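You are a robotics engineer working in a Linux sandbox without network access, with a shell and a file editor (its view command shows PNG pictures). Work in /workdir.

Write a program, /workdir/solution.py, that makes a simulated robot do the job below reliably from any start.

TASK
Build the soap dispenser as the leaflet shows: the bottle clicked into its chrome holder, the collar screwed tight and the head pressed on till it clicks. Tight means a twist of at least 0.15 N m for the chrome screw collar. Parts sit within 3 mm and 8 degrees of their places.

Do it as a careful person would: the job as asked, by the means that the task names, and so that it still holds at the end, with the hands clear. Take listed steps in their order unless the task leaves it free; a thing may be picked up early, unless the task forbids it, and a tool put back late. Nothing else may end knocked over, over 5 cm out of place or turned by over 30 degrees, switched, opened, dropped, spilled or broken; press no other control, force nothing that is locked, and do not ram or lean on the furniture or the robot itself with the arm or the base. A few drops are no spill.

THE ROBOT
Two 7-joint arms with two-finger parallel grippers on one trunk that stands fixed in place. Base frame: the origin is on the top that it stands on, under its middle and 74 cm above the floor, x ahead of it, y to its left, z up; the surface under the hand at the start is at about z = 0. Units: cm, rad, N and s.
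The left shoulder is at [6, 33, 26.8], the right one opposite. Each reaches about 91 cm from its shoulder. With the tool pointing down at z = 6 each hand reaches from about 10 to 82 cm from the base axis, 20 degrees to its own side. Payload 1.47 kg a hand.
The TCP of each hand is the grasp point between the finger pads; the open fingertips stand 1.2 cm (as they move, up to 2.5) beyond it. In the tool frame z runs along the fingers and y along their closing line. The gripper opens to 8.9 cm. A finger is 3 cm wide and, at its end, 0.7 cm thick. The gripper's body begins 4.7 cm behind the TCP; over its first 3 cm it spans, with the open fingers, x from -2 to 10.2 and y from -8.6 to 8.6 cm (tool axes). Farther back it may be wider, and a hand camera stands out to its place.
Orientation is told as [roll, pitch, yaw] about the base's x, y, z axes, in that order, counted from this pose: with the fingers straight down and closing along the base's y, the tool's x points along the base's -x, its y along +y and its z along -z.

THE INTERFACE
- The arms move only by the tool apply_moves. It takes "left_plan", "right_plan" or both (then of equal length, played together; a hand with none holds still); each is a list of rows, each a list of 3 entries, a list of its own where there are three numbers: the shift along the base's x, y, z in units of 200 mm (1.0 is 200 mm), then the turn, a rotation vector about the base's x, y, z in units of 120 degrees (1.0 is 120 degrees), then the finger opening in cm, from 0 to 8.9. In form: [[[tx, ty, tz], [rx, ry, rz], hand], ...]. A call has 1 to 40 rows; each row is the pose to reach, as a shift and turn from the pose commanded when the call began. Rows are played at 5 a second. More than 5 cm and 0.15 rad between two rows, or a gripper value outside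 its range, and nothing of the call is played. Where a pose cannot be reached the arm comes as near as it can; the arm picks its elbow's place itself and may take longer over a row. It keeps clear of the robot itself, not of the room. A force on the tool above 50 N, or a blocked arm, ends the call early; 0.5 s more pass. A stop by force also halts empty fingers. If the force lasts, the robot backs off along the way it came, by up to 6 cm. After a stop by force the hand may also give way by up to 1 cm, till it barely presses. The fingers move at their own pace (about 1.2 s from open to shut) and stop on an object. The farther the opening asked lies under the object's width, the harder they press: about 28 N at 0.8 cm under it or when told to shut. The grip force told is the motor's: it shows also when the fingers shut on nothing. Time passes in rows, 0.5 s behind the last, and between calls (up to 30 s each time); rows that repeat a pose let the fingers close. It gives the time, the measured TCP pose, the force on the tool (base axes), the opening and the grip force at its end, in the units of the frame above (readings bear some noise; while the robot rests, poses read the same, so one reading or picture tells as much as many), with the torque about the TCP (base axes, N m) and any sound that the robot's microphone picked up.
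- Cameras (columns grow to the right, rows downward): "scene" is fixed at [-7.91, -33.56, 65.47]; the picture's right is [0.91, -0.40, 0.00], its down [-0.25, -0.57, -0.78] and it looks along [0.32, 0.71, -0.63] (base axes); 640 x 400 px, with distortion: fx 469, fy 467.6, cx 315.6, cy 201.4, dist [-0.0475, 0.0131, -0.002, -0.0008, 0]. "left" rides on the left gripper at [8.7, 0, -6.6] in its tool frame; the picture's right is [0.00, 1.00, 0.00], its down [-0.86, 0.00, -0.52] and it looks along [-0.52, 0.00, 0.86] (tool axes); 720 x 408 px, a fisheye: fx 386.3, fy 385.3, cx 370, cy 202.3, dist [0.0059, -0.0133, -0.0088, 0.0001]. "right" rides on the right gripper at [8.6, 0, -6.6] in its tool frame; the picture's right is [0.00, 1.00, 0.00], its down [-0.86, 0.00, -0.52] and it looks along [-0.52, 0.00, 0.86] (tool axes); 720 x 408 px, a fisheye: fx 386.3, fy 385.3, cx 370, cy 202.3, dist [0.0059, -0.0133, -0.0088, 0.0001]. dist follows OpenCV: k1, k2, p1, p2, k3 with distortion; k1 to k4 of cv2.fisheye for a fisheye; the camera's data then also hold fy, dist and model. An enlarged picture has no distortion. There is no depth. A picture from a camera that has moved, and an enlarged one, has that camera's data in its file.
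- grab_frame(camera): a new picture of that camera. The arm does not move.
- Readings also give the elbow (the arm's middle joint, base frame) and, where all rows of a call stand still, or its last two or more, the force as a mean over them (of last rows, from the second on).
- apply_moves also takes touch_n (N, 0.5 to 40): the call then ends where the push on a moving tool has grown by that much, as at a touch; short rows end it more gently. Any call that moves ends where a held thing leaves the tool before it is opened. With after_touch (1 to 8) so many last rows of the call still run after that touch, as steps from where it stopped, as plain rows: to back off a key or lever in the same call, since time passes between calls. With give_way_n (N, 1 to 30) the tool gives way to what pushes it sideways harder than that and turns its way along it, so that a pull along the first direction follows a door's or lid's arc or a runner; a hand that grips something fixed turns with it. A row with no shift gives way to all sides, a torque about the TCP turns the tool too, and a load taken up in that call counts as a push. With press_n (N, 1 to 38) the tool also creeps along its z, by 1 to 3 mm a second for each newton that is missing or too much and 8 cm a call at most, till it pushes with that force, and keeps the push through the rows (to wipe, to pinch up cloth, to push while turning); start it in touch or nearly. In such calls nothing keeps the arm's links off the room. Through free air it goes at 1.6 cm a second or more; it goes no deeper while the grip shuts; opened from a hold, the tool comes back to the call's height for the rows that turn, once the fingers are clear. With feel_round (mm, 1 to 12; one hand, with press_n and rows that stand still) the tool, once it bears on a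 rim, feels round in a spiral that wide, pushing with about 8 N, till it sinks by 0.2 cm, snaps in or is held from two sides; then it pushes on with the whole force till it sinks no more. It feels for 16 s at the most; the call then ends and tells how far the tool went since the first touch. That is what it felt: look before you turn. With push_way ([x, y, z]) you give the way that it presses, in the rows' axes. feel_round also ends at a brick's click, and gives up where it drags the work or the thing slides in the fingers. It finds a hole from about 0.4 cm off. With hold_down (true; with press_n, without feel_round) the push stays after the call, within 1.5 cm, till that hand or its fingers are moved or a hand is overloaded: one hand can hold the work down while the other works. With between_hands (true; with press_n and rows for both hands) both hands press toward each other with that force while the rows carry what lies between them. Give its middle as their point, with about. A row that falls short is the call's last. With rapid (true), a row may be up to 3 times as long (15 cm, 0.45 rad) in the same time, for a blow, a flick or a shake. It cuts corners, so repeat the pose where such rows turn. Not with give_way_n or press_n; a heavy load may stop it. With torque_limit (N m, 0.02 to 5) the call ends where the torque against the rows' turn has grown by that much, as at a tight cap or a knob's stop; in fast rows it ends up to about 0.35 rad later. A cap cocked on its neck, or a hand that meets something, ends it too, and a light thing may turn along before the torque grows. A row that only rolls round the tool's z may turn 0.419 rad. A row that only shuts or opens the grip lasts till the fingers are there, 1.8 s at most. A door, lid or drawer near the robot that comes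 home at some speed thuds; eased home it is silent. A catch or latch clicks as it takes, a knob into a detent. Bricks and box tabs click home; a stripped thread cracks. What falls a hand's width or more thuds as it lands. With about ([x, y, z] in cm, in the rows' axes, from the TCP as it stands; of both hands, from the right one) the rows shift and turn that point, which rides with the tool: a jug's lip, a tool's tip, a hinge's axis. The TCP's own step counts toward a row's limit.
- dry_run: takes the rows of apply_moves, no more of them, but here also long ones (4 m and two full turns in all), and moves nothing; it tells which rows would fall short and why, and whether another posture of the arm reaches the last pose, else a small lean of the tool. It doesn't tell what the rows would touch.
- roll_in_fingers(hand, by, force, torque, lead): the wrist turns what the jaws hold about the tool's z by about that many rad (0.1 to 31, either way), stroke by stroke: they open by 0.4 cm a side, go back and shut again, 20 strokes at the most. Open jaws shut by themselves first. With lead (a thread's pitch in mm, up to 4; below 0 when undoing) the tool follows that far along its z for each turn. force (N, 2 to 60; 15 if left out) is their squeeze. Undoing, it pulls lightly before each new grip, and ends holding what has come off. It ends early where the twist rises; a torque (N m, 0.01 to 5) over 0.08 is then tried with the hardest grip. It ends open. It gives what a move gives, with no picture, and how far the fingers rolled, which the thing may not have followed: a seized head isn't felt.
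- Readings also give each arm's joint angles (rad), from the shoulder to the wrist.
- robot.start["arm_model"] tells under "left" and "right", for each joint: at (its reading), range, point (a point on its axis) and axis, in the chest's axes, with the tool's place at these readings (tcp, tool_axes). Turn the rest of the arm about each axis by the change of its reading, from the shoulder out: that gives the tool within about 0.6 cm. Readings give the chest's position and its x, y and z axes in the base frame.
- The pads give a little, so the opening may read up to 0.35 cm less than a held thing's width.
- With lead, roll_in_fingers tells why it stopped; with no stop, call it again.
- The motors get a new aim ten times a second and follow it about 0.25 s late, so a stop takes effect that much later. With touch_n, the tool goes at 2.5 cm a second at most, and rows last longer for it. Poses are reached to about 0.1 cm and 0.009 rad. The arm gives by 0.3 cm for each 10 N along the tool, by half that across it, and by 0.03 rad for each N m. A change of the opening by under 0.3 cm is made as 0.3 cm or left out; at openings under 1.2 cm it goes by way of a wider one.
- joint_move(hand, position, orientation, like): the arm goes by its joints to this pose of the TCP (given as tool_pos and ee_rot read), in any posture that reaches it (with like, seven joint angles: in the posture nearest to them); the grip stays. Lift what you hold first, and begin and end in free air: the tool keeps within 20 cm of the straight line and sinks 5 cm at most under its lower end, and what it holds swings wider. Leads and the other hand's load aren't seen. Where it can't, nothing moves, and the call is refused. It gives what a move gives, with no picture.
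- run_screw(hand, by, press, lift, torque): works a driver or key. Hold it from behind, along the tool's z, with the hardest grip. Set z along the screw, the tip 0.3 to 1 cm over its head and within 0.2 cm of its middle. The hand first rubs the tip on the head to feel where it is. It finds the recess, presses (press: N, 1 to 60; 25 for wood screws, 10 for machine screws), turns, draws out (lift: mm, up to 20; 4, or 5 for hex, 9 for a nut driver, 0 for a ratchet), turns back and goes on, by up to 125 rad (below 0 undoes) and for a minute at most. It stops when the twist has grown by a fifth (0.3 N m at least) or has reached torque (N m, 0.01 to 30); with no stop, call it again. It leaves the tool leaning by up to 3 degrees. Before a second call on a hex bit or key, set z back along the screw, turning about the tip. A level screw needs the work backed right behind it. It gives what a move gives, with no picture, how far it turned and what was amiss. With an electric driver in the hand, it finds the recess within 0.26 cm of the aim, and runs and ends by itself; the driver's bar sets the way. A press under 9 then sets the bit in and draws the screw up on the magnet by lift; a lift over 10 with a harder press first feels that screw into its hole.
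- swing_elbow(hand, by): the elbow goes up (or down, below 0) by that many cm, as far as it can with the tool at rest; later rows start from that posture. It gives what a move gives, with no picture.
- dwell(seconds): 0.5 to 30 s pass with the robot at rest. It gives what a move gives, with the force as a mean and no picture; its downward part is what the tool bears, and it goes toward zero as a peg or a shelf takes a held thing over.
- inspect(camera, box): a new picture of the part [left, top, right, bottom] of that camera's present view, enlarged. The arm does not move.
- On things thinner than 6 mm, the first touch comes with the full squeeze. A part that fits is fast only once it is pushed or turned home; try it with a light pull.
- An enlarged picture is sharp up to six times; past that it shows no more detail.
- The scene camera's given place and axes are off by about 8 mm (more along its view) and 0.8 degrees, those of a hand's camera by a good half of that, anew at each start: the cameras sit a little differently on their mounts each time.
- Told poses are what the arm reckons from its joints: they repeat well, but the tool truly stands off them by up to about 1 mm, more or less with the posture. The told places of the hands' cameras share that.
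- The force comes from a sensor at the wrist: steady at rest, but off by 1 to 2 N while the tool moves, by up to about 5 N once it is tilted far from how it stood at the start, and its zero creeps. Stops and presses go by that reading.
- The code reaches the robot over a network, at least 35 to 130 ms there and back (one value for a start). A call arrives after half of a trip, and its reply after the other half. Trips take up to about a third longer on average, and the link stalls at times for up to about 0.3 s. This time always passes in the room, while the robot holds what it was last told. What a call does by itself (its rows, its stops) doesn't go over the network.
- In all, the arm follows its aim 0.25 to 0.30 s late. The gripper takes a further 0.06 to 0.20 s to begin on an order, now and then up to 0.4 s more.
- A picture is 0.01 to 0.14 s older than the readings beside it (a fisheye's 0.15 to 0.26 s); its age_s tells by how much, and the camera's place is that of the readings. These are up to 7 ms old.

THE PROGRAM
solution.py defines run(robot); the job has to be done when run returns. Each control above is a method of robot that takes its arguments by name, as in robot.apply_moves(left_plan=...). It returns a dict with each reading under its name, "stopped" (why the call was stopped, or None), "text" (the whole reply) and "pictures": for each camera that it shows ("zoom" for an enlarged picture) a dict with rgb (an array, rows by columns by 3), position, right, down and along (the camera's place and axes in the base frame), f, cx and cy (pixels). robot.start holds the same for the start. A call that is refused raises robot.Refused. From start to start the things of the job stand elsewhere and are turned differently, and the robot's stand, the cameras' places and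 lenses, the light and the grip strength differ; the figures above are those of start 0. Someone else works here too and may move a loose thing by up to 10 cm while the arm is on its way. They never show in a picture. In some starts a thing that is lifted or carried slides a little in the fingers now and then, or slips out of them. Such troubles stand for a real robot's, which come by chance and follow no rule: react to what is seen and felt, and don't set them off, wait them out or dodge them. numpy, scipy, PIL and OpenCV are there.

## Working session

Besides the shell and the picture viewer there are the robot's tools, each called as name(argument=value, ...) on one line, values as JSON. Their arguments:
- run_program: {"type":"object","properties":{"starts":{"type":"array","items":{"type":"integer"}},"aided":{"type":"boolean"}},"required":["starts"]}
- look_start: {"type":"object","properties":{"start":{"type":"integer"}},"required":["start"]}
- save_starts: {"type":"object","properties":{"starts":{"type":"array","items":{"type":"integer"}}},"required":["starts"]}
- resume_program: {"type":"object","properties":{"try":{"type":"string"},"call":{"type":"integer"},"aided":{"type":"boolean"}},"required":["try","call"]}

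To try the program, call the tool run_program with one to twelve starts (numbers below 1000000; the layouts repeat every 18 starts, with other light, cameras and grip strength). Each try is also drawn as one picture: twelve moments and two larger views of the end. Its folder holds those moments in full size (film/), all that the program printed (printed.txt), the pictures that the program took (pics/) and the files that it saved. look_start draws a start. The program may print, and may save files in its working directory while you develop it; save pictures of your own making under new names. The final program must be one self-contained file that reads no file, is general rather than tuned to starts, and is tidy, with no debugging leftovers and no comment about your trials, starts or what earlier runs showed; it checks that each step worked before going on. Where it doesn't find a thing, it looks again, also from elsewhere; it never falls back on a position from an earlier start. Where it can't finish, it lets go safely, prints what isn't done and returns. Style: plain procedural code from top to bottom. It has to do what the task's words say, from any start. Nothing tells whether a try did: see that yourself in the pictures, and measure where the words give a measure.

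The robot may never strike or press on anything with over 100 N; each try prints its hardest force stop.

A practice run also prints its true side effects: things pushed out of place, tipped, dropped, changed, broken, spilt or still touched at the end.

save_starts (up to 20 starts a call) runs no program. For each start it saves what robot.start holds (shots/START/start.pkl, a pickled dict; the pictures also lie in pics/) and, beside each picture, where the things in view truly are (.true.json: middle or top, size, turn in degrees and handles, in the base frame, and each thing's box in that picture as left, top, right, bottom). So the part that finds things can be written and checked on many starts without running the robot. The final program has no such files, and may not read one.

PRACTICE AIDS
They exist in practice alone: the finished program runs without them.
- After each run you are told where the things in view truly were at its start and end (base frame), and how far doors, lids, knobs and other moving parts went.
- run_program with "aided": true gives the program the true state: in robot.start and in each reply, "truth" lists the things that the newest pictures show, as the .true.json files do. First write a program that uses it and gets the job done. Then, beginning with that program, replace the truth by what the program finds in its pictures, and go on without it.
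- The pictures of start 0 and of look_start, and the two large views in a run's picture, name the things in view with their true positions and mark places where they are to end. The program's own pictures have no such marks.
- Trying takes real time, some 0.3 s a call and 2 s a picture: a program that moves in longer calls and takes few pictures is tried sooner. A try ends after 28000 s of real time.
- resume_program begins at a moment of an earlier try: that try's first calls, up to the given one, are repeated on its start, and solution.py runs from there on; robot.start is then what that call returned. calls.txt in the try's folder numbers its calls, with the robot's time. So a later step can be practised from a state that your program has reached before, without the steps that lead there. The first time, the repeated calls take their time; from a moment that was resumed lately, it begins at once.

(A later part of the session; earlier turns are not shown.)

```bash
cd /workdir && cat dev/src/f_scene.py dev/src/g_plan.py
```

```text
# ---------------------------------------------------------------- the survey

def calibrate(hand):
    """Finds the hand's camera mount, and gives the pictures of the fingers that it rests on."""
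    pictures = []
    for opening, box in ((1.8, (250, 168, 490, 408)), (4.5, (250, 168, 490, 408)), (8.9, (166, 0, 574, 408))):
        grip(hand, opening)
        pictures.append(look(hand, box=box))
    if fit_mount(hand, pictures) < 0.2:
        mounts[hand] = CAMERA_MOUNT
        raise RuntimeError(f"the {hand} camera does not show the fingers")
    return pictures


def perches(name):
    """Rows (pose, spread) where a part may rest off the table: in its socket, or tipped over the holder's rim."""
    if name in ON_BOARD and "board" in places:
        spreads = [0.2, 0.2, 0, 0, 0, 0], [0.1 * SHAPES[name]["height"]] * 2 + [0.1, 0.2, 0.2, 0]
        return [(places["board"] @ ON_BOARD[name], spread) for spread in spreads]
    if name == "bottle" and name in taken:
        tipped = places["holder"] @ yawed(np.arange(4) * np.pi / 2) @ frame([-2.6, 0, 5.4], turn(1.3 * Y))
        return [(pose, [0.7, 0.7, 0.4, 0.2, 0.2, 0.1]) for pose in tipped]
    return []


def best_guess(name, pictures, low, high, enough=0.85):
    """The score and pose of the best sighting in an area. One that is refuted, or in another thing, counts less."""
    best, perched = (0.0, None), [seek(name, pose, pictures, spread) for pose, spread in perches(name)]
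    others = [(skin_of(other), 0.8) for other in PARTS if other in places and other != name]
    if name == "bottle":
        others.append((skin_of("holder"), 2.3))
    for degrees in RESTS[name]:
        for score, pose in guesses(name, degrees, pictures, low, high) + perched:
            middle = middle_of(name, pose)
            doubts = sum(length(middle - spot) < 1.5 for other, spot in refuted if other == name)
            doubts += any(length(points - middle).min() < least for points, least in others)
            best = max(best, (score * 0.6 ** doubts, pose), key=lambda guess: guess[0])
        if best[0] > enough * USUAL_SCORE[name]:
            break
    return best


def true_up(pictures, finger_pictures, things):
    """Corrects both camera mounts so that all pictures agree on the things."""
    fingers = [(picture, finger_shape(picture["opening"])) for picture in finger_pictures]
    rough = {**mounts, **things}

    def moved(change):
        return {name: nudged(rough[name], step) for name, step in zip(rough, change.reshape(-1, 6))}

    def sightings(change):
        poses = moved(change)
        return ([(p, shape, inverse(poses[p["hand"]])) for p, shape in fingers]
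                + [(p, SHAPES[name], inverse(p["tool"] @ poses[p["hand"]]) @ poses[name])
                   for p in pictures for name in things])

    spread = [0.1, 0.1, 0.1, 0.01, 0.01, 0.01] * 2 + [1, 1, 0, 0, 0, 0.03] * len(things)
    poses = moved(adjust(sightings, spread, np.geomspace(0.8, 0.02, 24)))
    mounts.update({hand: poses[hand] for hand in SIDE})


def work_area(ahead=27):
    """Opposite corners of the part of the table round the holder."""
    x, y = places["holder"][:2, 3]
    return (1, y - 46), (x + ahead, y + 46)


def read_survey(pictures, finger_pictures):
    """Enters into 'places' all that the pictures show of the things not yet built in; gives those plainly seen."""
    plain = set()
    for name in set(places) - {"stand", "holder", "leaflet", *built}:
        del places[name]
    if finger_pictures:
        things = {name: best_guess(name, pictures, (8, -60), (55, 60)) for name in ("holder", "seal", "collar")}
        true_up(pictures, finger_pictures, {name: pose for name, (score, pose) in things.items() if score > 0.25})
    for name in places:
        cover_thing(pictures, name)
    for name in RESTS:
        if name in places:
            continue
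        if name == "holder":
            score, pose = best_guess(name, pictures, (8, -45), (50, 45))
        elif name in ON_BOARD and name not in taken and "board" in places:
            score, pose = 1, places["board"] @ ON_BOARD[name]
        else:
            score, pose = best_guess(name, pictures, *work_area(45 if name == "leaflet" else 30))
        if score > 0.45 * USUAL_SCORE[name]:
            places[name] = pose
            cover_thing(pictures, name)
        elif name in ("holder", "leaflet"):
            raise RuntimeError(f"the {name} is not in sight")
        if score > 0.7 * USUAL_SCORE[name]:
            plain.add(name)
        if name == "board":
            state["bags"] = find_bags(pictures)
            for picture in pictures:
                cover_balls(picture, state["bags"])
    x, y = places["holder"][:2, 3]
    state["room"] = np.array([[-50, y - 86], [x + 42, y + 95]])    # the walls round the bolted holder
    return plain


def survey():
    """Looks over the whole table with both hands, each time from somewhat other places."""
    pictures, finger_pictures = [], []
    first = "holder" not in places
    for hand, side in SIDE.items():
        for x, y in ((27, 46), (33, 26), (27, 7)):
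            spot = [x, y * side, 0] + (not first) * random.uniform(-4, 4, 3) * LEVEL
            view_from(hand, spot, 52, (0, 0.2))
            pictures.append(look(hand))
        if first:
            finger_pictures += calibrate(hand)
    for picture in pictures:
        cover_hand(picture)
    return read_survey(pictures, finger_pictures)


def comb_table(name):
    """Seeks a part from nearer by, stretch by stretch, from the holder outward."""
    holder = places["holder"][:3, 3]
    spots = np.array([[x, holder[1] + y, 0] for y in (0, 22, -22, 44, -44) for x in (holder[0] + 12, holder[0] / 2)])
    best = 0.5 * USUAL_SCORE[name], places.pop(name, None)
    for spot in spots + random.uniform(-3, 3, spots.shape) * LEVEL:
        try:
            pictures = [look_past_hand(view(spot, 29))]
        except RuntimeError:
            continue
        cover_others(pictures, name)
        best = max(best, best_guess(name, pictures, spot[:2] - 18, spot[:2] + 18), key=lambda guess: guess[0])
        if best[0] > 0.75 * max(USUAL_SCORE[name], 0.4):
            break
    if best[1] is None:
        raise RuntimeError(f"the {name} is not in sight")
    places[name] = best[1]


def find_missing(name):
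    """Seeks this part, and any that was lost in handling, unless their places are known."""
    missing = [part for part in PARTS if part not in places and part in {name, *taken}]
    plain = survey() if missing else ()
    for part in missing:
        if part not in plain:
            comb_table(part)
    if name not in places:
        comb_table(name)


# ---------------------------------------------------------------- choosing a grasp

# part -> the bands by which it may be gripped, the best first: low end, high end and width
BANDS = {"bottle": [(0.5, 8.5, 5.8)], "seal": [(0.6, 0.9, 3.8), (0.0, 0.15, 2.96)],
         "chamber": [(7.3, 10.6, 2.22), (2.5, 5.6, 0.53)], "ball": [(0.5, 0.6, 1.1)], "spring": [(0.1, 2.5, 1.58)],
         "piston": [(1.8, 5.75, 1.0)], "collar": [(0.0, 2.35, 4.55)], "head": [(2.52, 2.66, 3.12), (0.1, 1.6, 1.69)]}

# part -> how far under its width the fingers are told to close
SQUEEZE = {"bottle": 0.8, "seal": 0.3, "chamber": 0.8, "ball": 0.5, "spring": 0.4, "piston": 0.8,
           "collar": 0.85, "head": 1.6}

# part -> the height up to which the fingers must leave it free, so that it can go in
FREE_END = {"bottle": 3.9, "seal": 0.3, "chamber": 6.2, "ball": 0.0, "spring": 0.85, "piston": 2.3,
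            "collar": -0.5, "head": -1.0}

# part -> heights of its lowest point: where it first meets the dispenser, where it is let go, and at home
HEIGHTS = {"bottle": (3.9, 0.6, 0.52), "seal": (11.9, 11.8, 11.32), "chamber": (12.2, 6.2, 1.53),
           "ball": (12.7, 12.7, 8.15), "spring": (12.55, 11.85, 8.5), "piston": (12.55, 10.6, 10.6),
           "collar": (17.4, 11.0, 10.3), "head": (17.4, 16.9, 16.27)}


def equal_poses(name, pose):
    """All poses in which the part looks as it does in this one, in steps of 15 degrees."""
    if name in ROUND:
        axis = UP if name == "ball" else pose[:3, 2] * (-1 if name == "spring" and pose[2, 2] < 0 else 1)
        level = unit(np.cross(axis, X) if abs(axis[2]) > 0.99 else np.cross(UP, axis))
        foot = middle_of(name, pose) - axis * SHAPES[name]["height"] / 2
        pose = frame(foot, np.c_[np.cross(level, axis), level, axis])
    poses = pose @ yawed(np.arange(0, 360, {"head": 360, "bottle": 90}.get(name, 15)) * DEGREE)
    if name == "spring" and tilt(pose) > 1:
        poses = np.concatenate([poses, poses @ frame(2.6 * UP, FINGERS_DOWN)])
    return poses


def holds(name, band, axes, free):
    """Poses of the part between the pads that leave its lower end free, and how firm each is."""
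    low, high, width = band
    tip = fingertip(width)
    spots = np.mgrid[-4:4.1:0.125, 0:1, tip - 3:tip + 3.5:0.1].reshape(3, -1).T
    poses = frame(spots - axes[:, 2] * (low + high) / 2, axes)
    x, _, z = put(poses, np.outer(np.linspace(low, high, 30), UP)).T
    inset = np.minimum(1.46 - abs(x), 1.87 - abs(z - tip + 2))
    firm = ((inset > 0.08).mean(0) * max(1, (high - low) / 2.6)).clip(0, 1) * (inset.max(0) / 0.3).clip(0, 1)
    good = (firm > 0.3) & (put(inverse(poses), np.array([[-1.5, 0, tip], [1.5, 0, tip]]))[..., 2].min(1) > free)
    firm *= 0.75 + 0.25 * inset.max(0).clip(0, 1) - 0.05 * abs(x[inset.argmax(0), range(len(spots))])
    poses, firm = poses[good], firm[good]
    wider = SHAPES[name]["points"] @ axes.T
    wider = wider[abs(wider[:, 1]) > width / 2 + 0.05] * [1, 0, 1]
    x, _, z = (poses[:, None, :3, 3] + wider[spaced(wider, 0.15)]).T
    room = np.maximum(abs(x) - 1.5, z - tip).min(0, initial=0.3)
    firm = (firm + room) * (room > 0.12)
    order = np.argsort(-firm)[:np.count_nonzero(firm)]
    order = order[np.sort(spaced(poses[order, :3, 3] * [0.3, 0, 1], 0.009 * np.sqrt(len(order))))]
    return poses[order], firm[order]


def lean(poses):
    """How far the fingers point away from straight down."""
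    return np.pi - tilt(poses)


def worth_of(gap):
    """What so much room round the fingers adds to a grasp's merit."""
    return 1.5 * np.clip(gap, 0, 0.35) + 0.1 * np.clip(gap, 0, 1.5) - 9 * (gap < 0.1)


def grasps(name, band, goals, free, balls):
    """Rows (merit, tool pose, part in the tool frame) of the grasps that have room and can serve a goal."""
    width, own = band[2], with_radius(SHAPES[name]["skin"], 0)
    starts, found = equal_poses(name, places[name]), []
    balls = np.vstack([balls[length(balls[:, :3] - places[name][:3, 3]) < 30], KEEP_OUT])
    for pitch, spin in np.mgrid[-130:131:10, 0:360:15 if name == "head" else 360].reshape(2, -1).T * DEGREE:
        axes = turn(-pitch * Y) @ FINGERS_DOWN @ turn(spin * UP)
        back = frame(axes=axes.T)
        here, there = (ends[(lean(ends @ back) < 1.6) & (abs((ends @ back)[:, 2, 1]) < 0.55)]
                       for ends in (starts, goals))
        poses, firm = holds(name, band, axes, free) if len(here) and len(there) else ((), ())
        if not len(poses):
            continue
        room = 2 * hand_gaps(inverse(poses), width + 1, own, -99)
        merit = firm + room.clip(0, 0.35) - 0.4 * lean(there @ back).min() ** 2 + 0.2 * min(pitch, 0)
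        merit -= 0.4 * abs(axes[1, 1]) * (name == "head")
        tools, merit = inverse(poses[room > 0.15]), merit[room > 0.15]
        for start in here:
            over_table = hand_gaps(start @ tools, width, own[:0])
            hope, best = merit + worth_of(over_table), (-3, 0)
            for k in np.argsort(-hope):
                if hope[k] > best[0] + 0.03:
                    wide, shut = (hand_gaps(start @ tools[k:k + 1], width + more, balls)[0] for more in (1, 0))
                    best = max(best, (min(hope[k], merit[k] + worth_of(min(wide, shut + 0.1))), k))
            if best[0] > -3:
                pose = start @ tools[best[1]]
                found.append((best[0] - 0.4 * lean(pose) ** 2, pose, inverse(tools[best[1]])))
    return sorted(found, key=lambda row: -row[0])[:400]


def clear_ways(hand, opening, pose, posture, grasp, balls, lifts):
    """Yields shifts along which the hand can leave a grasp, first up and then straight on, with the last posture."""
    back, axis = -pose[:3, 2], (pose @ grasp)[:3, 2]
    out = unit((pose[:3, 3] - [6, 33 * SIDE[hand], 0]) * LEVEL)
    ways = unit(np.array([UP, UP + back, back, UP + 0.5 * out, UP + X, UP + axis, 0.2 * UP + axis, axis, UP - axis]))
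    for lift in lifts:
        for way in ways[ways[:, 2] > 0.1]:
            shifts = lift * UP + np.outer([0, 0.5, 1, 1.5, 2, 3, 4, 5, 6, 7, 8], way)
            angles, reached = solve(hand, shifted(pose, shifts), np.tile(posture, (len(shifts), 1)))
            if reached.all() and robot_gaps(hand, angles, opening, balls).min() > 0.06:
                yield shifts, angles[-1]


def comes_free(name, shifts, balls):
    """Whether the part can follow these shifts from where it lies."""
    part, gaps = cKDTree(skin_of(name)), []
    for shift in (STILL, *shifts[2:]):
        centres, radii = balls[:, :3] - shift, balls[:, 3]
        near = length(centres - centres.clip(part.mins, part.maxes)) - radii < 0.7
        gaps.append((part.query(centres[near])[0] - radii[near]).min(initial=0.7))
    return min(gaps[1:]) > min(0.2, gaps[0] - 0.03 + 0.1 * (gaps[0] < 0.1)) and gaps[-1] > 0.6


def hover(name):
    """How far above the place where it is let go a part is brought first."""
    return HEIGHTS[name][0] - HEIGHTS[name][1] + 4


def landing(hand, name, opening, grasp, goals, balls):
    """The handiest of the goals for a part that is held so: its cost, the tool's pose there and the posture above."""
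    poses = goals @ inverse(grasp)
    above, strain = postures(hand, shifted(poses, hover(name) * UP))
    below, reached = solve(hand, poses, above)
    strain = np.where(reached, strain + 0.02 * length(above - joints(hand)), np.inf)
    best = np.inf, None, None
    for k in np.argsort(strain):
        if strain[k] < best[0]:
            gap = robot_gaps(hand, np.linspace(below[k], above[k], 3), opening, balls)
            cost = strain[k] + (0.4 - gap[0]).clip(0) + 0.4 * (2 - gap[2]).clip(0)
            if gap.min() > 0.08 and cost < best[0] and in_reach(hand, poses[k]):
                best = cost, poses[k], above[k]
    return best


def best_plan(name, width, rows, goals):
    """The best of these grasps by which either hand can bring the part to one of the goals, or None."""
    balls, opening = {hand: obstacles(hand, name) for hand in SIDE}, width + 1
    own, options, plans = with_radius(skin_of(name), 0), [], []
    for hand in SIDE if rows else ():
        angles, strain = postures(hand, np.array([row[1] for row in rows]))
        merits = np.array([row[0] for row in rows]) - 0.25 * (strain + 0.03 * length(angles - joints(hand)))
        order = np.argsort(-merits)[:np.isfinite(merits).sum()]
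        options += [(merits[k], hand, angles[k], *rows[k][1:]) for k in (*order[:40], *order[40::7])]
    for merit, hand, posture, pose, grasp in sorted(options, key=lambda option: -option[0]):
        if robot_gaps(hand, posture[None], opening, balls[hand])[0] < 0.06:
            continue
        setting = hand, opening, pose, posture, grasp, balls[hand]
        way, above = next(((shifts[-1], end) for shifts, end in clear_ways(*setting, [0])
                           if hand_gaps(shifted(pose, shifts), opening, own).min() > 0.05), (None, None))
        out = next((shifts for shifts, _ in clear_ways(*setting, [0, 0.7])
                    if comes_free(name, shifts, balls[hand])), None)
        if way is not None and out is not None and in_reach(hand, pose) and in_reach(hand, shifted(pose, way)):
            cost = landing(hand, name, opening, grasp, goals, balls[hand])[0]
            if cost < np.inf and travel(hand, shifted(pose, way), above, rehearse=opening):
                plans.append(dict(merit=merit - 0.25 * cost, hand=hand, width=width, pose=pose, grasp=grasp,
                                  way=way, posture=above, out=out))
        if len(plans) == 3:
            break
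    return max(plans, key=lambda plan: plan["merit"], default=None)


def plan_grasp(name, goals, free):
    """A plan to bring the part to one of the goals, or None. Firm grasps come first, then roomier ones."""
    best = None
    for band in BANDS[name]:
        for margin in (0, 0.5):
            rows = grasps(name, band, goals, free, obstacles(None, name) + [0, 0, 0, margin])
            plan = best_plan(name, band[2], rows, goals)
            if plan and (not best or plan["merit"] > best["merit"] + 0.3):
                best = plan
            if best and best["merit"] > 0:
                return best
    return best


def in_dispenser(height):
    """The pose of a part at that height over the holder, the head's nozzle toward the robot."""
    poses = shifted(places["holder"], height * UP) @ yawed(np.arange(4) * np.pi / 2)
    return poses[poses[:, 0, 1].argmax()]


def entry_poses(name):
    return equal_poses(name, in_dispenser(HEIGHTS[name][1]))


def free_places(name, rest):
    """Poses of the part at that rest on a few open stretches of the table, its top never toward the leaflet."""
    low, high = work_area(18)
    spots = np.mgrid[20:high[0]:2, low[1]:high[1]:2, 0:1].reshape(3, -1).T * 1.0
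    balls = np.vstack([obstacles(None, name), with_radius(in_dispenser(15)[:3, 3], 3)])
    room = (cdist(spots[:, :2], balls[:, :2]) - balls[:, 3] - 0.5 * balls[:, 2].clip(0, 22)).min(1)
    spots = spots[np.argsort(0.03 * length(spots - places[name][:3, 3]) - room.clip(0, 10))]
    chosen = {0, (length(spots - spots[0]) > 20).argmax()}
    if held:
        stretch = length(spots - [6, 33 * SIDE[held["hand"]], 0])
        chosen |= {(abs(stretch - easy) < 7).argmax() for easy in (35, 49)}
    poses = yawed(np.arange(12) * np.pi / 6) @ rest
    if tilt(rest) > 0.1:
        poses = np.concatenate([poses, poses @ yawed(np.pi)])
    return np.concatenate([shifted(poses[poses[:, 0, 2] < 0.3], spots[k] + 0.05 * UP) for k in chosen])
```

```bash
cd /workdir && cat dev/src/h_handle.py; cat dev/tail.py; cat dev/drop.py
```

```text
# ---------------------------------------------------------------- close looks

def size_of(name):
    return length(SHAPES[name]["points"] - SHAPES[name]["height"] / 2 * UP).max()


def look_past_hand(hand, point=None, half=0.0):
    """A picture in which all is marked that the hand and its load hide."""
    picture = cover_hand(look(hand, point, half))
    if held:
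        cover(picture, put(inverse(mounts[hand]) @ held["pose"], SHAPES[held["name"]]["faces"]), 15)
    return picture


def close_pictures(hand, name):
    """Two pictures of a thing: from here, and after a level step to where the camera is most nearly over it."""
    pictures, middle = [look_past_hand(hand)], middle_of(name, places[name])
    steps = np.mgrid[-12:13:2, -12:13:2, 0:1].reshape(3, -1).T
    cameras = shifted(tool(hand), steps) @ mounts[hand]
    merit = (matches(pictures[0], SHAPES[name], inverse(cameras) @ places[name], 1)[1]
             + 2 * unit(cameras[:, :3, 3] - middle)[:, 2] - 0.02 * abs(length(steps) - 6))
    for step in steps[np.argsort(-merit)[:40:2]]:
        if is_clear(hand, shifted(tool(hand), np.linspace(STILL, step, 6))):
            glide(hand, shifted(tool(hand), step))
            break
    pictures.append(look_past_hand(hand, middle, size_of(name) + 2))
    cover_others(pictures, name)
    return pictures


def find_near(name, pictures):
    """Seeks a loose part where it was last seen, then farther round. Notes its place; tells whether it was found."""
    spot, usual = middle_of(name, places[name]), max(USUAL_SCORE[name], 0.4)
    found = [polished(name, places[name], pictures, 0.3, 0.1)]
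    for reach, needed in ((3.5, 0.8), (13, 0.6)):
        if name in taken or name not in ON_BOARD:
            found.append(best_guess(name, pictures, spot[:2] - reach, spot[:2] + reach, 1.5))
        score, pose = max(found, key=lambda guess: guess[0])
        if score > needed * usual:
            places[name] = pose
            refit_neighbours(name, pictures)
            return True
    return False


def refit_neighbours(name, pictures):
    for other in neighbours(name):
        places[other] = fit(other, places[other], pictures, [0.2, 0.2, 0, 0, 0, 0.04])


def neighbours(name):
    """The loose parts within 4 cm of this one, the nearest first."""
    points = {other: skin_of(other) for other in loose_parts()}
    gaps = {other: cdist(points[other], points[name]).min() for other in points if other != name}
    return [other for other in sorted(gaps, key=gaps.get) if gaps[other] < 4]


def loose_parts():
    return [name for name in PARTS if name in places and name not in built]


def refute(name, why):
    """Notes that the part is not where it was thought to lie."""
    if on_dispenser(name):
        raise RuntimeError(f"the {name} {why}")
    refuted.append((name, middle_of(name, places[name])))
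    lose(name, why)


def lose(name, why):
    """Forgets the part's place, so that it is sought anew."""
    held.clear()
    taken.add(name)
    del places[name]
    raise RuntimeError(f"the {name} {why}")


# ---------------------------------------------------------------- taking and setting down

# part -> the tilts, in degrees, at which it may be set down, the best first; from a slant it tips to rest
SET_DOWN = {"bottle": (90, 0), "seal": (0, 55, 78), "chamber": (83,), "ball": (0,), "spring": (0, 90),
            "piston": (94,), "collar": (0, 30, 90), "head": (0, 74, 100)}


def feel_load():
    """Notices when the held part is no longer in the fingers. Over the dispenser it may have fallen into place."""
    if held and (state[held["hand"] + "_gripper_force"] < 4 or state[held["hand"] + "_opening"] < held["width"] - 0.4):
        name, places[held["name"]] = held["name"], tool(held["hand"]) @ held["pose"]
        if not on_dispenser(name):
            lose(name, "has slipped out of the fingers")
        held.clear()
        places[name] = in_dispenser(HEIGHTS[name][1])
        raise RuntimeError(f"the {name} has slipped out over the dispenser")


def on_dispenser(name):
    """Whether the part is the next to go in, and was last seen upright over the holder."""
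    return (name == PARTS[len(built)] and name in taken and name in places and tilt(places[name]) < 0.5
            and length((middle_of(name, places[name]) - places["holder"][:3, 3])[:2]) < 1.5)


def back_off():
    """Returns a hand that is among the things to where it came from."""
    if state["way back"]:
        hand, pose = state["way back"]
        state["way back"] = None
        glide(hand, pose, 1.0)


def park_both():
    back_off()
    for hand in SIDE:
        park(hand)


def nearest_to(pose, poses):
    return poses[abs(poses - pose)[:, :3, :3].sum((1, 2)).argmin()]


def close_in(name, plan):
    """Goes to the planned grasp by way of a close look; tells whether the part lies as the plan has it."""
    hand, opening = plan["hand"], plan["width"] + 1
    grip(hand, opening)
    if not travel(hand, shifted(plan["pose"], plan["way"]), plan["posture"]):
        return False
    if not find_near(name, close_pictures(hand, name)):
        shunned.append((hand, plan["posture"]))
        study(name)
        return False
    pose = nearest_to(plan["pose"], equal_poses(name, places[name]) @ inverse(plan["grasp"]))
    change, path = abs(pose - plan["pose"]), shifted(pose, np.linspace(STILL, plan["way"], 12))
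    room = hand_gaps(path, opening, obstacles(hand, name)).min()
    if change[:3, 3].max() > 1.5 or change[:3, :3].max() > 0.2 or room < 0.04:
        return False
    state["way back"] = hand, path[-1]
    glide(hand, path[-1])
    for k in (3, 1, 0):
        if move(hand, path[k], 0.4, touch_n=5) and move(hand, path[k], 0.1, touch_n=4):
            break
    if length((tool(hand) - pose)[:3, 3]) > 0.3:
        raise RuntimeError(f"the hand has stopped short of the {name}")
    return still_there(hand, name)


def still_there(hand, name):
    """Whether as much of the part as the hand can see lies where it was found."""
    picture = look_past_hand(hand, middle_of(name, places[name]), size_of(name) + 1)
    cover_others([picture], name)
    found, shown = matches(picture, SHAPES[name], to_camera(picture) @ places[name][None], 0.15)
    return shown[0] < 0.25 or found[0] > 0.4 * USUAL_SCORE[name] * shown[0]


def pick_up(name, goals, free):
    """Lifts the part in a grasp that serves one of the goals; tells whether there is such a grasp."""
    for _ in range(6):
        park_both()
        plan = plan_grasp(name, goals, free)
        if not plan:
            return False
        if close_in(name, plan):
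            break
    else:
        raise RuntimeError(f"the {name} does not lie as it seemed to")
    hand, width = plan["hand"], plan["width"]
    if name == "seal" and width < 3 and tilt(places[name]) > 2.8:
        grip(hand, width + 0.4)    # on its back it offers so little hold that the fingers first rest on its flange
        move(hand, shifted(tool(hand), -0.5 * UP), 0.03, touch_n=2)
    pose = nearest_to(plan["grasp"], inverse(tool(hand)) @ equal_poses(name, places[name]))
    grip(hand, max(width - SQUEEZE[name], 0.2))
    if abs(state[hand + "_opening"] - width + 0.05) > 0.25 or state[hand + "_gripper_force"] < 4:
        grip(hand, width + 1.0)
        refute(name, "is not between the fingers")
    held.update(hand=hand, name=name, width=width, pose=shifted(pose, -middle_of(name, pose) * Y))
    taken.add(name)
    note_load()
    start = tool(hand)
    for shift in plan["out"][[0, 6]]:
        if shift.any() and move(hand, shifted(start, shift), 0.4, touch_n=10):
            feel_load()
            move(hand, start, 0.4, touch_n=10)
            let_go()
            raise RuntimeError(f"the {name} is caught on something")
    state["way back"] = hand, shifted(start, plan["out"][-1])
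    back_off()
    return True


def load_picture():
    hand, name = held["hand"], held["name"]
    return cover_hand(look(hand, middle_of(name, tool(hand) @ held["pose"]), size_of(name) + 1.5))


def note_load():
    """Notes how the part lies in the fingers, and as the shape "load" those of its edges that show there."""
    hand, name = held["hand"], held["name"]
    picture = load_picture()
    pose = fit(name, tool(hand) @ held["pose"], [picture], [0.05, 0.05, 0.01, 0, 0, 0.02], 0.12)
    held["pose"], pose = inverse(tool(hand)) @ pose, to_camera(picture) @ pose
    points, normal, offset, weight = edge_offsets(picture, SHAPES[name], pose, 0.15)
    points[:, :2] += unit(normal) * (offset / length(normal) * points[:, 2] / picture["f"])[:, None]
    plain = weight >= min(0.6, np.median(weight))
    points, tangents = put(inverse(pose), points[plain]), unit(normal[plain] @ [Y, -X]) @ pose[:3, :3]
    rays = points - inverse(pose)[:3, 3]
    SHAPES["load"] = dict(SHAPES[name], faces=np.zeros((0, 4, 3)), normals=np.zeros((0, 3)), points=points,
                          tangents=tangents, one=-rays, other=rays, flatness=0, sketches={})


def measure_load():
    """Finds how the part lies in the fingers now: it may have slid or swung between the pads."""
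    name, before, axes = held["name"], held["pose"], tool(held["hand"])
    pictures, stiffness = [load_picture()], 50 if name in ("bottle", "ball") else 10

    def rate(tries, slack):
        slid = length(middle_of(name, tries) - middle_of(name, before))
        swung = length((tries - before)[:, :3, 2])
        return likeness("load", axes @ tries, pictures, slack) - 0.1 * np.sqrt(slid + stiffness * swung)

    changes = np.mgrid[-1.5:1.55:0.1, 0:1, -0.8:1.55:0.1, 0:1, -0.35:0.36:0.05, 0:1].reshape(6, -1).T
    tries = nudged(before, changes, SHAPES[name]["height"] / 2)
    spread = [0.1, 0.03, 0.1, 0, 0.1 / stiffness, 0]
    tries = np.array([before] + [inverse(axes) @ fit("load", axes @ pose, pictures, spread, 0.08, axes)
                                 for pose in tries[np.argsort(-rate(tries, 0.08))[:16:2]]])
    held["pose"] = tries[rate(tries, 0.025).argmax()]
    if likeness("load", axes @ held["pose"][None], pictures, 0.025)[0] < 0.18:
        find_swung_load(pictures)
    if name == "head":
        held["pose"] = held["pose"] @ yawed(nozzle_turn(axes @ held["pose"], pictures))


def nozzle_turn(pose, pictures):
    """How far the head has spun about its own axis from that pose, if its nozzle is plainly seen."""
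    angles = np.linspace(-0.6, 0.6, 121)
    scores = np.convolve(likeness("nozzle", pose @ yawed(angles), pictures, 0.07), [0.25, 0.5, 0.25], "same")
    return angles[(scores.clip(0.22) - 0.1 * np.sqrt(abs(angles))).argmax()]


def find_swung_load(pictures):
    """Seeks the held part by its whole shape, wherever it may have swung about the pads."""
    name, axes = held["name"], tool(held["hand"])
    pivot = put(inverse(held["pose"]), (fingertip(held["width"]) - 1) * UP[None])[0, 2]
    changes = np.mgrid[-2:2.1:0.2, 0:1, -1:2.1:0.2, 0:1, -1.6:1.61:0.08, 0:1].reshape(6, -1).T
    tries = axes @ nudged(held["pose"], changes, pivot)
    pose = tries[likeness(name, tries, pictures, 0.2).argmax()]
    pose = fit(name, pose, pictures, [0.2, 0.03, 0.2, 0, 0.1, 0], 0.2, axes)
    swung, unswung = likeness(name, np.array([pose, axes @ held["pose"]]), pictures, 0.06)
    if swung > unswung + 0.1:
        held["pose"] = inverse(axes) @ pose
        note_load()


def carry(goals, leeway):
    """Brings the held part over the handiest of the goals and gives that one; None if none can be reached.

    Leeway: how much higher the part may be let go, should the hand have no room at a goal.
    """
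    hand, name = held["hand"], held["name"]
    for _ in range(3):
        measure_load()
        for ends in (goals, shifted(goals, leeway * UP)):
            _, pose, posture = landing(hand, name, held["width"] + 1, held["pose"], ends, obstacles(hand))
            if pose is not None:
                break
        else:
            break
        if travel(hand, shifted(pose, hover(name) * UP), posture):
            state["way back"] = hand, tool(hand)
            return pose @ held["pose"]
    return None


def let_go():
    hand, width = held["hand"], held["width"]
    places[held["name"]] = tool(hand) @ held["pose"]
    held.clear()
    grip(hand, width + 0.5)
    grip(hand, width + 1)


def releases(name):
    """The poses in which a part may be let go, the best first: on the table, or just above if the fingers need room."""
    rests = [resting(name, degrees) for degrees in SET_DOWN[name]]
    return rests + [shifted(rest, 1.2 * UP) for rest in rests if tilt(rest) > 1.2]


def set_down():
    """Puts the held part on an open stretch of the table: as it should rest, or else as it hangs in the fingers."""
    hand, name = held["hand"], held["name"]
    lowest = max(load_points(hand)[:, 2].max(), fingertip(held["width"]) + 0.2)
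    for rest in releases(name) + [frame(lowest * UP, FINGERS_DOWN) @ held["pose"]]:
        goal = carry(free_places(name, rest), 0.3)
        if goal is not None:
            break
    else:
        raise RuntimeError(f"there is no room to set the {name} down")
    measure_load()
    pose = goal @ inverse(held["pose"])
    glide(hand, shifted(pose, 3 * UP))
    move(hand, shifted(pose, -0.1 * UP), 0.15, touch_n=3)
    feel_load()
    let_go()
    back_off()


def set_aside(name):
    """Moves a part to an open stretch of the table; tells whether a hand could get at it."""
    for rest in releases(name):
        if pick_up(name, free_places(name, rest), -9 if tilt(rest) > 0.1 else 0.2):
            set_down()
            return True
    return False


def dig_out(name):
    """Sets a part aside, if need be after a nearer look and after its neighbours; tells whether that worked."""
    if set_aside(name):
        return True
    study(name)
    others = [other for other in neighbours(name) if other != "ball"]
    return set_aside(name) or any(set_aside(other) and set_aside(name) for other in others)


def blocks_holder(name):
    points = put(inverse(places["holder"]) @ places[name], SHAPES[name]["skin"])
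    return abs(points[:, :2]).max(1).min() < 3.2


def gets_hemmed_in(name):
    """Whether a part lies so near the holder that it could not be taken any more when its turn comes."""
    now = dict(places)
    if length((middle_of(name, places[name]) - places["holder"][:3, 3])[:2]) > 14:
        return False
    places.update({earlier: in_dispenser(HEIGHTS[earlier][2]) for earlier in PARTS[:PARTS.index(name)]})
    plan = plan_grasp(name, entry_poses(name), FREE_END[name])
    places.clear()
    places.update(now)
    return not plan


def clear_holder():
    """Sets aside the parts that lie in the holder, and those that the bottle would hem in."""
    for name in loose_parts():
        if name != "bottle" and blocks_holder(name) and not dig_out(name):
            raise RuntimeError(f"no hand can get the {name} out of the holder")
    for name in loose_parts():
        park_both()
        if name != "bottle" and name not in ON_BOARD and state["mishaps"] < 5 and gets_hemmed_in(name):
            dig_out(name)


def fetch(name):
    """Takes up the part so that it can go in. What hinders that, or the part itself, is put elsewhere first."""
    for k in range(8):
        if pick_up(name, entry_poses(name), FREE_END[name]):
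            return
        if k % 2 == 0:
            study(name)
        elif not any(set_aside(other) for other in [name] + neighbours(name)):
            break
    raise RuntimeError(f"no hand can get at the {name}")


def study(name):
    """Takes a nearer look at a loose part, from above."""
    if not find_near(name, close_pictures(view(middle_of(name, places[name]), 28), name)):
        refute(name, "is not where it was seen")




# ---- development logging
import pickle, sys, time, traceback
np.set_printoptions(precision=2, suppress=True, linewidth=250)
_log = open("log.txt", "w")
_d = dict(n=0, shots=[], truth={}, t0=time.time())
def say(*a):
    print(f"[{_d['n']}]", *a, file=_log, flush=True)
def _who():
    return [f.name for f in traceback.extract_stack() if f.filename.endswith("solution.py") and not f.name.startswith(("_", "<"))]
def _centre(name, pose):
    p = SHAPES[name]["points"]
    return put(pose, ((p.max(0) + p.min(0)) / 2)[None])[0]
def _vs(name, pose):
    t = _d["truth"].get(name)
    s = f"{name} at {_centre(name, pose)} tilt {np.degrees(tilt(pose)):.1f}"
    return s + (f" | TRUE {t['centre']} tilt {t['tilt']} yaw {t['yaw']} (call {t['n']}) err {_centre(name, pose) - t['centre']}" if t else "")
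class _Robot:
    def __init__(self, robot):
        self.r, self.start, self.Refused = robot, robot.start, robot.Refused
    def __getattr__(self, control):
        def _f(**k):
            _d["n"] += 1
            try:
                r = getattr(self.r, control)(**k)
            except self.Refused as e:
                say("  REFUSED", control, str(e)[:200]); raise
            if control == "dry_run":
                if "every row is in reach" not in r["text"]: say("  . dry", r["text"][:260].replace("\n", " "))
                return r
            for t in r.get("truth") or ():
                nm = t["name"].split()[-1]; old = _d["truth"].get(nm)
                if old and nm in PARTS + ("board",) and nm not in taken and length(np.subtract(old["centre"], t["centre"])) > 0.25:
                    say("MOVED", nm, old["centre"], "->", t["centre"], "since call", old["n"])
                _d["truth"][nm] = dict(t, n=_d["n"])
            if control != "inspect":
                h = k.get("hand") or ("left" if "left_plan" in k else "right")
                opts = {a: b for a, b in k.items() if a in ("touch_n", "press_n", "torque_limit")}
                say("  .", "/".join(_who()[-4:-1]), h[0], r[h + "_tool_pos"], "F", r[h + "_force"], "Mz", r[h + "_moment"][2], "o", r[h + "_opening"],
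                    r[h + "_gripper_force"], opts or "", (r["stopped"] or "")[:75].replace("the force on the tool changed by as much", "TOUCH"), "HEARD " + r["heard"] if r.get("heard") else "")
            return r
        return _f
def _wrap(name, after):
    f = globals()[name]
    def _g(*a, **k):
        t = time.process_time()
        r = f(*a, **k)
        s = after(r, *a)
        if s: say(name, s, f"({time.process_time() - t:.0f}s)")
        return r
    globals()[name] = _g
def _shot(p, hand, *a):
    _d["shots"].append(dict(n=_d["n"], who=_who(), png=cv2.imencode(".jpg", p["rgb"], [cv2.IMWRITE_JPEG_QUALITY, 98, cv2.IMWRITE_JPEG_SAMPLING_FACTOR, cv2.IMWRITE_JPEG_SAMPLING_FACTOR_444])[1], f=p["f"], cx=float(p["centre"][0] + .5), cy=float(p["centre"][1] + .5), hand=hand,
                            tool=p["tool"], opening=p["opening"], places=dict(places), held=dict(held), mounts=dict(mounts), built=list(built), truth=dict(_d["truth"]),
                            taken=set(taken), openings=dict(openings), load=SHAPES.get("load"), refuted=list(refuted), state={k: (list(v) if k == "sounds" else v) for k, v in state.items() if k not in ("robot", "pictures", "lenses", "text")}))
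_wrap("look", _shot)
_wrap("fit_mount", lambda r, h, p: f"{h} {r:.2f}")
_wrap("survey", lambda r: "".join("\n      " + _vs(n, places[n]) for n in places if n != "stand") + f"\n      bags {len(state['bags'])}")
_wrap("plan_grasp", lambda p, n, g, f: f"{n} goalz {g[0, 2, 3]:.1f} " + (f"{p['hand']} pitch {np.degrees(np.arctan2(p['grasp'][0, 2], -p['grasp'][2, 2])):.0f} width {p['width']} merit {p['merit']:.2f} at {p['pose'][:3, 3]} way {p['way']}" if p else "NONE"))
_wrap("find_near", lambda r, n, P: f"score {likeness(n, places[n][None], P, 0.08)[0]:.2f} " + _vs(n, places[n]))
_wrap("close_in", lambda r, n, p: f"{n} {r} last score {_d.get('last')}")
_wrap("likeness", lambda r, *a: _d.update(last=r[:2].round(2)))
_wrap("measure_load", lambda r: f"scores {_d.get('last')} in tool {middle_of(held['name'], held['pose'])} " + _vs(held["name"], tool(held["hand"]) @ held["pose"]))
_wrap("note_load", lambda r: f"in tool {middle_of(held['name'], held['pose'])} " + _vs(held["name"], tool(held["hand"]) @ held["pose"]))
_wrap("aim", lambda r, h, n: f"score {_d.get('last')} spot {r} " + _vs(n, places[n]))
_wrap("see_on_dispenser", lambda r, h, n: f"score {_d.get('last')} " + _vs(n, places[n]))
_wrap("nozzle_turn", lambda r, p, P: f"{np.degrees(r):.1f} yaw {np.degrees(np.arctan2(p[1, 0], p[0, 0]) + r):.1f}")
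_wrap("comb_table", lambda r, n: _vs(n, places[n]))
_wrap("bore_shows", lambda r: f"{r} {_d.get('last')}")
_wrap("find_swung_load", lambda r, P: f"{_d.get('last')}")
_wrap("lower", lambda r, *g: f"{held['name']} {r} bottom {(tool(held['hand']) @ held['pose'])[:3, 3]}")
_wrap("press_on", lambda r, *a: f"top {r:.2f} clicks {clicks()} pops {state['sounds'].count('pop')}")
_wrap("build_in", lambda r, n: f"===== {n} DONE t={state['t']} real={time.time() - _d['t0']:.0f} clicks {clicks()} pops {state['sounds'].count('pop')}")
_run, _print = run, print
def print(*a, **k):
    if "file" not in k: say("PRINT", *a)
    _print(*a, **k)
def run(robot):
    try:
        _run(_Robot(robot))
    except BaseException:
        say(traceback.format_exc()); raise
    finally:
        say("END cpu", round(time.process_time()), "real", round(time.time() - _d["t0"]))
        pickle.dump(_d["shots"], open("shots.pkl", "wb"))


# ---- practice only: lets parts fall while they are carried, to exercise the recovery
_drop = {}
_feel = feel_load
def feel_load():
    if "plan" not in _drop:
        rng = np.random.default_rng(int(state["lenses"]["left"]["rgb"].sum()))
        _drop["plan"] = {str(n): int(rng.integers(1, 4)) for n in ("head", rng.choice(["seal", "chamber", "piston", "collar"]))}
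        say("DROP PLAN", _drop["plan"])
    name = held.get("name")
    if name in _drop["plan"] and "lower" not in _who():
        _drop["plan"][name] -= 1
        if _drop["plan"][name] == 0:
            del _drop["plan"][name]
            hand, shut = held["hand"], openings[held["hand"]]
            print("DROP", name, middle_of(name, tool(hand) @ held["pose"]).round())
            grip(hand, held["width"] + 0.6)
            grip(hand, shut)
    _feel()
```

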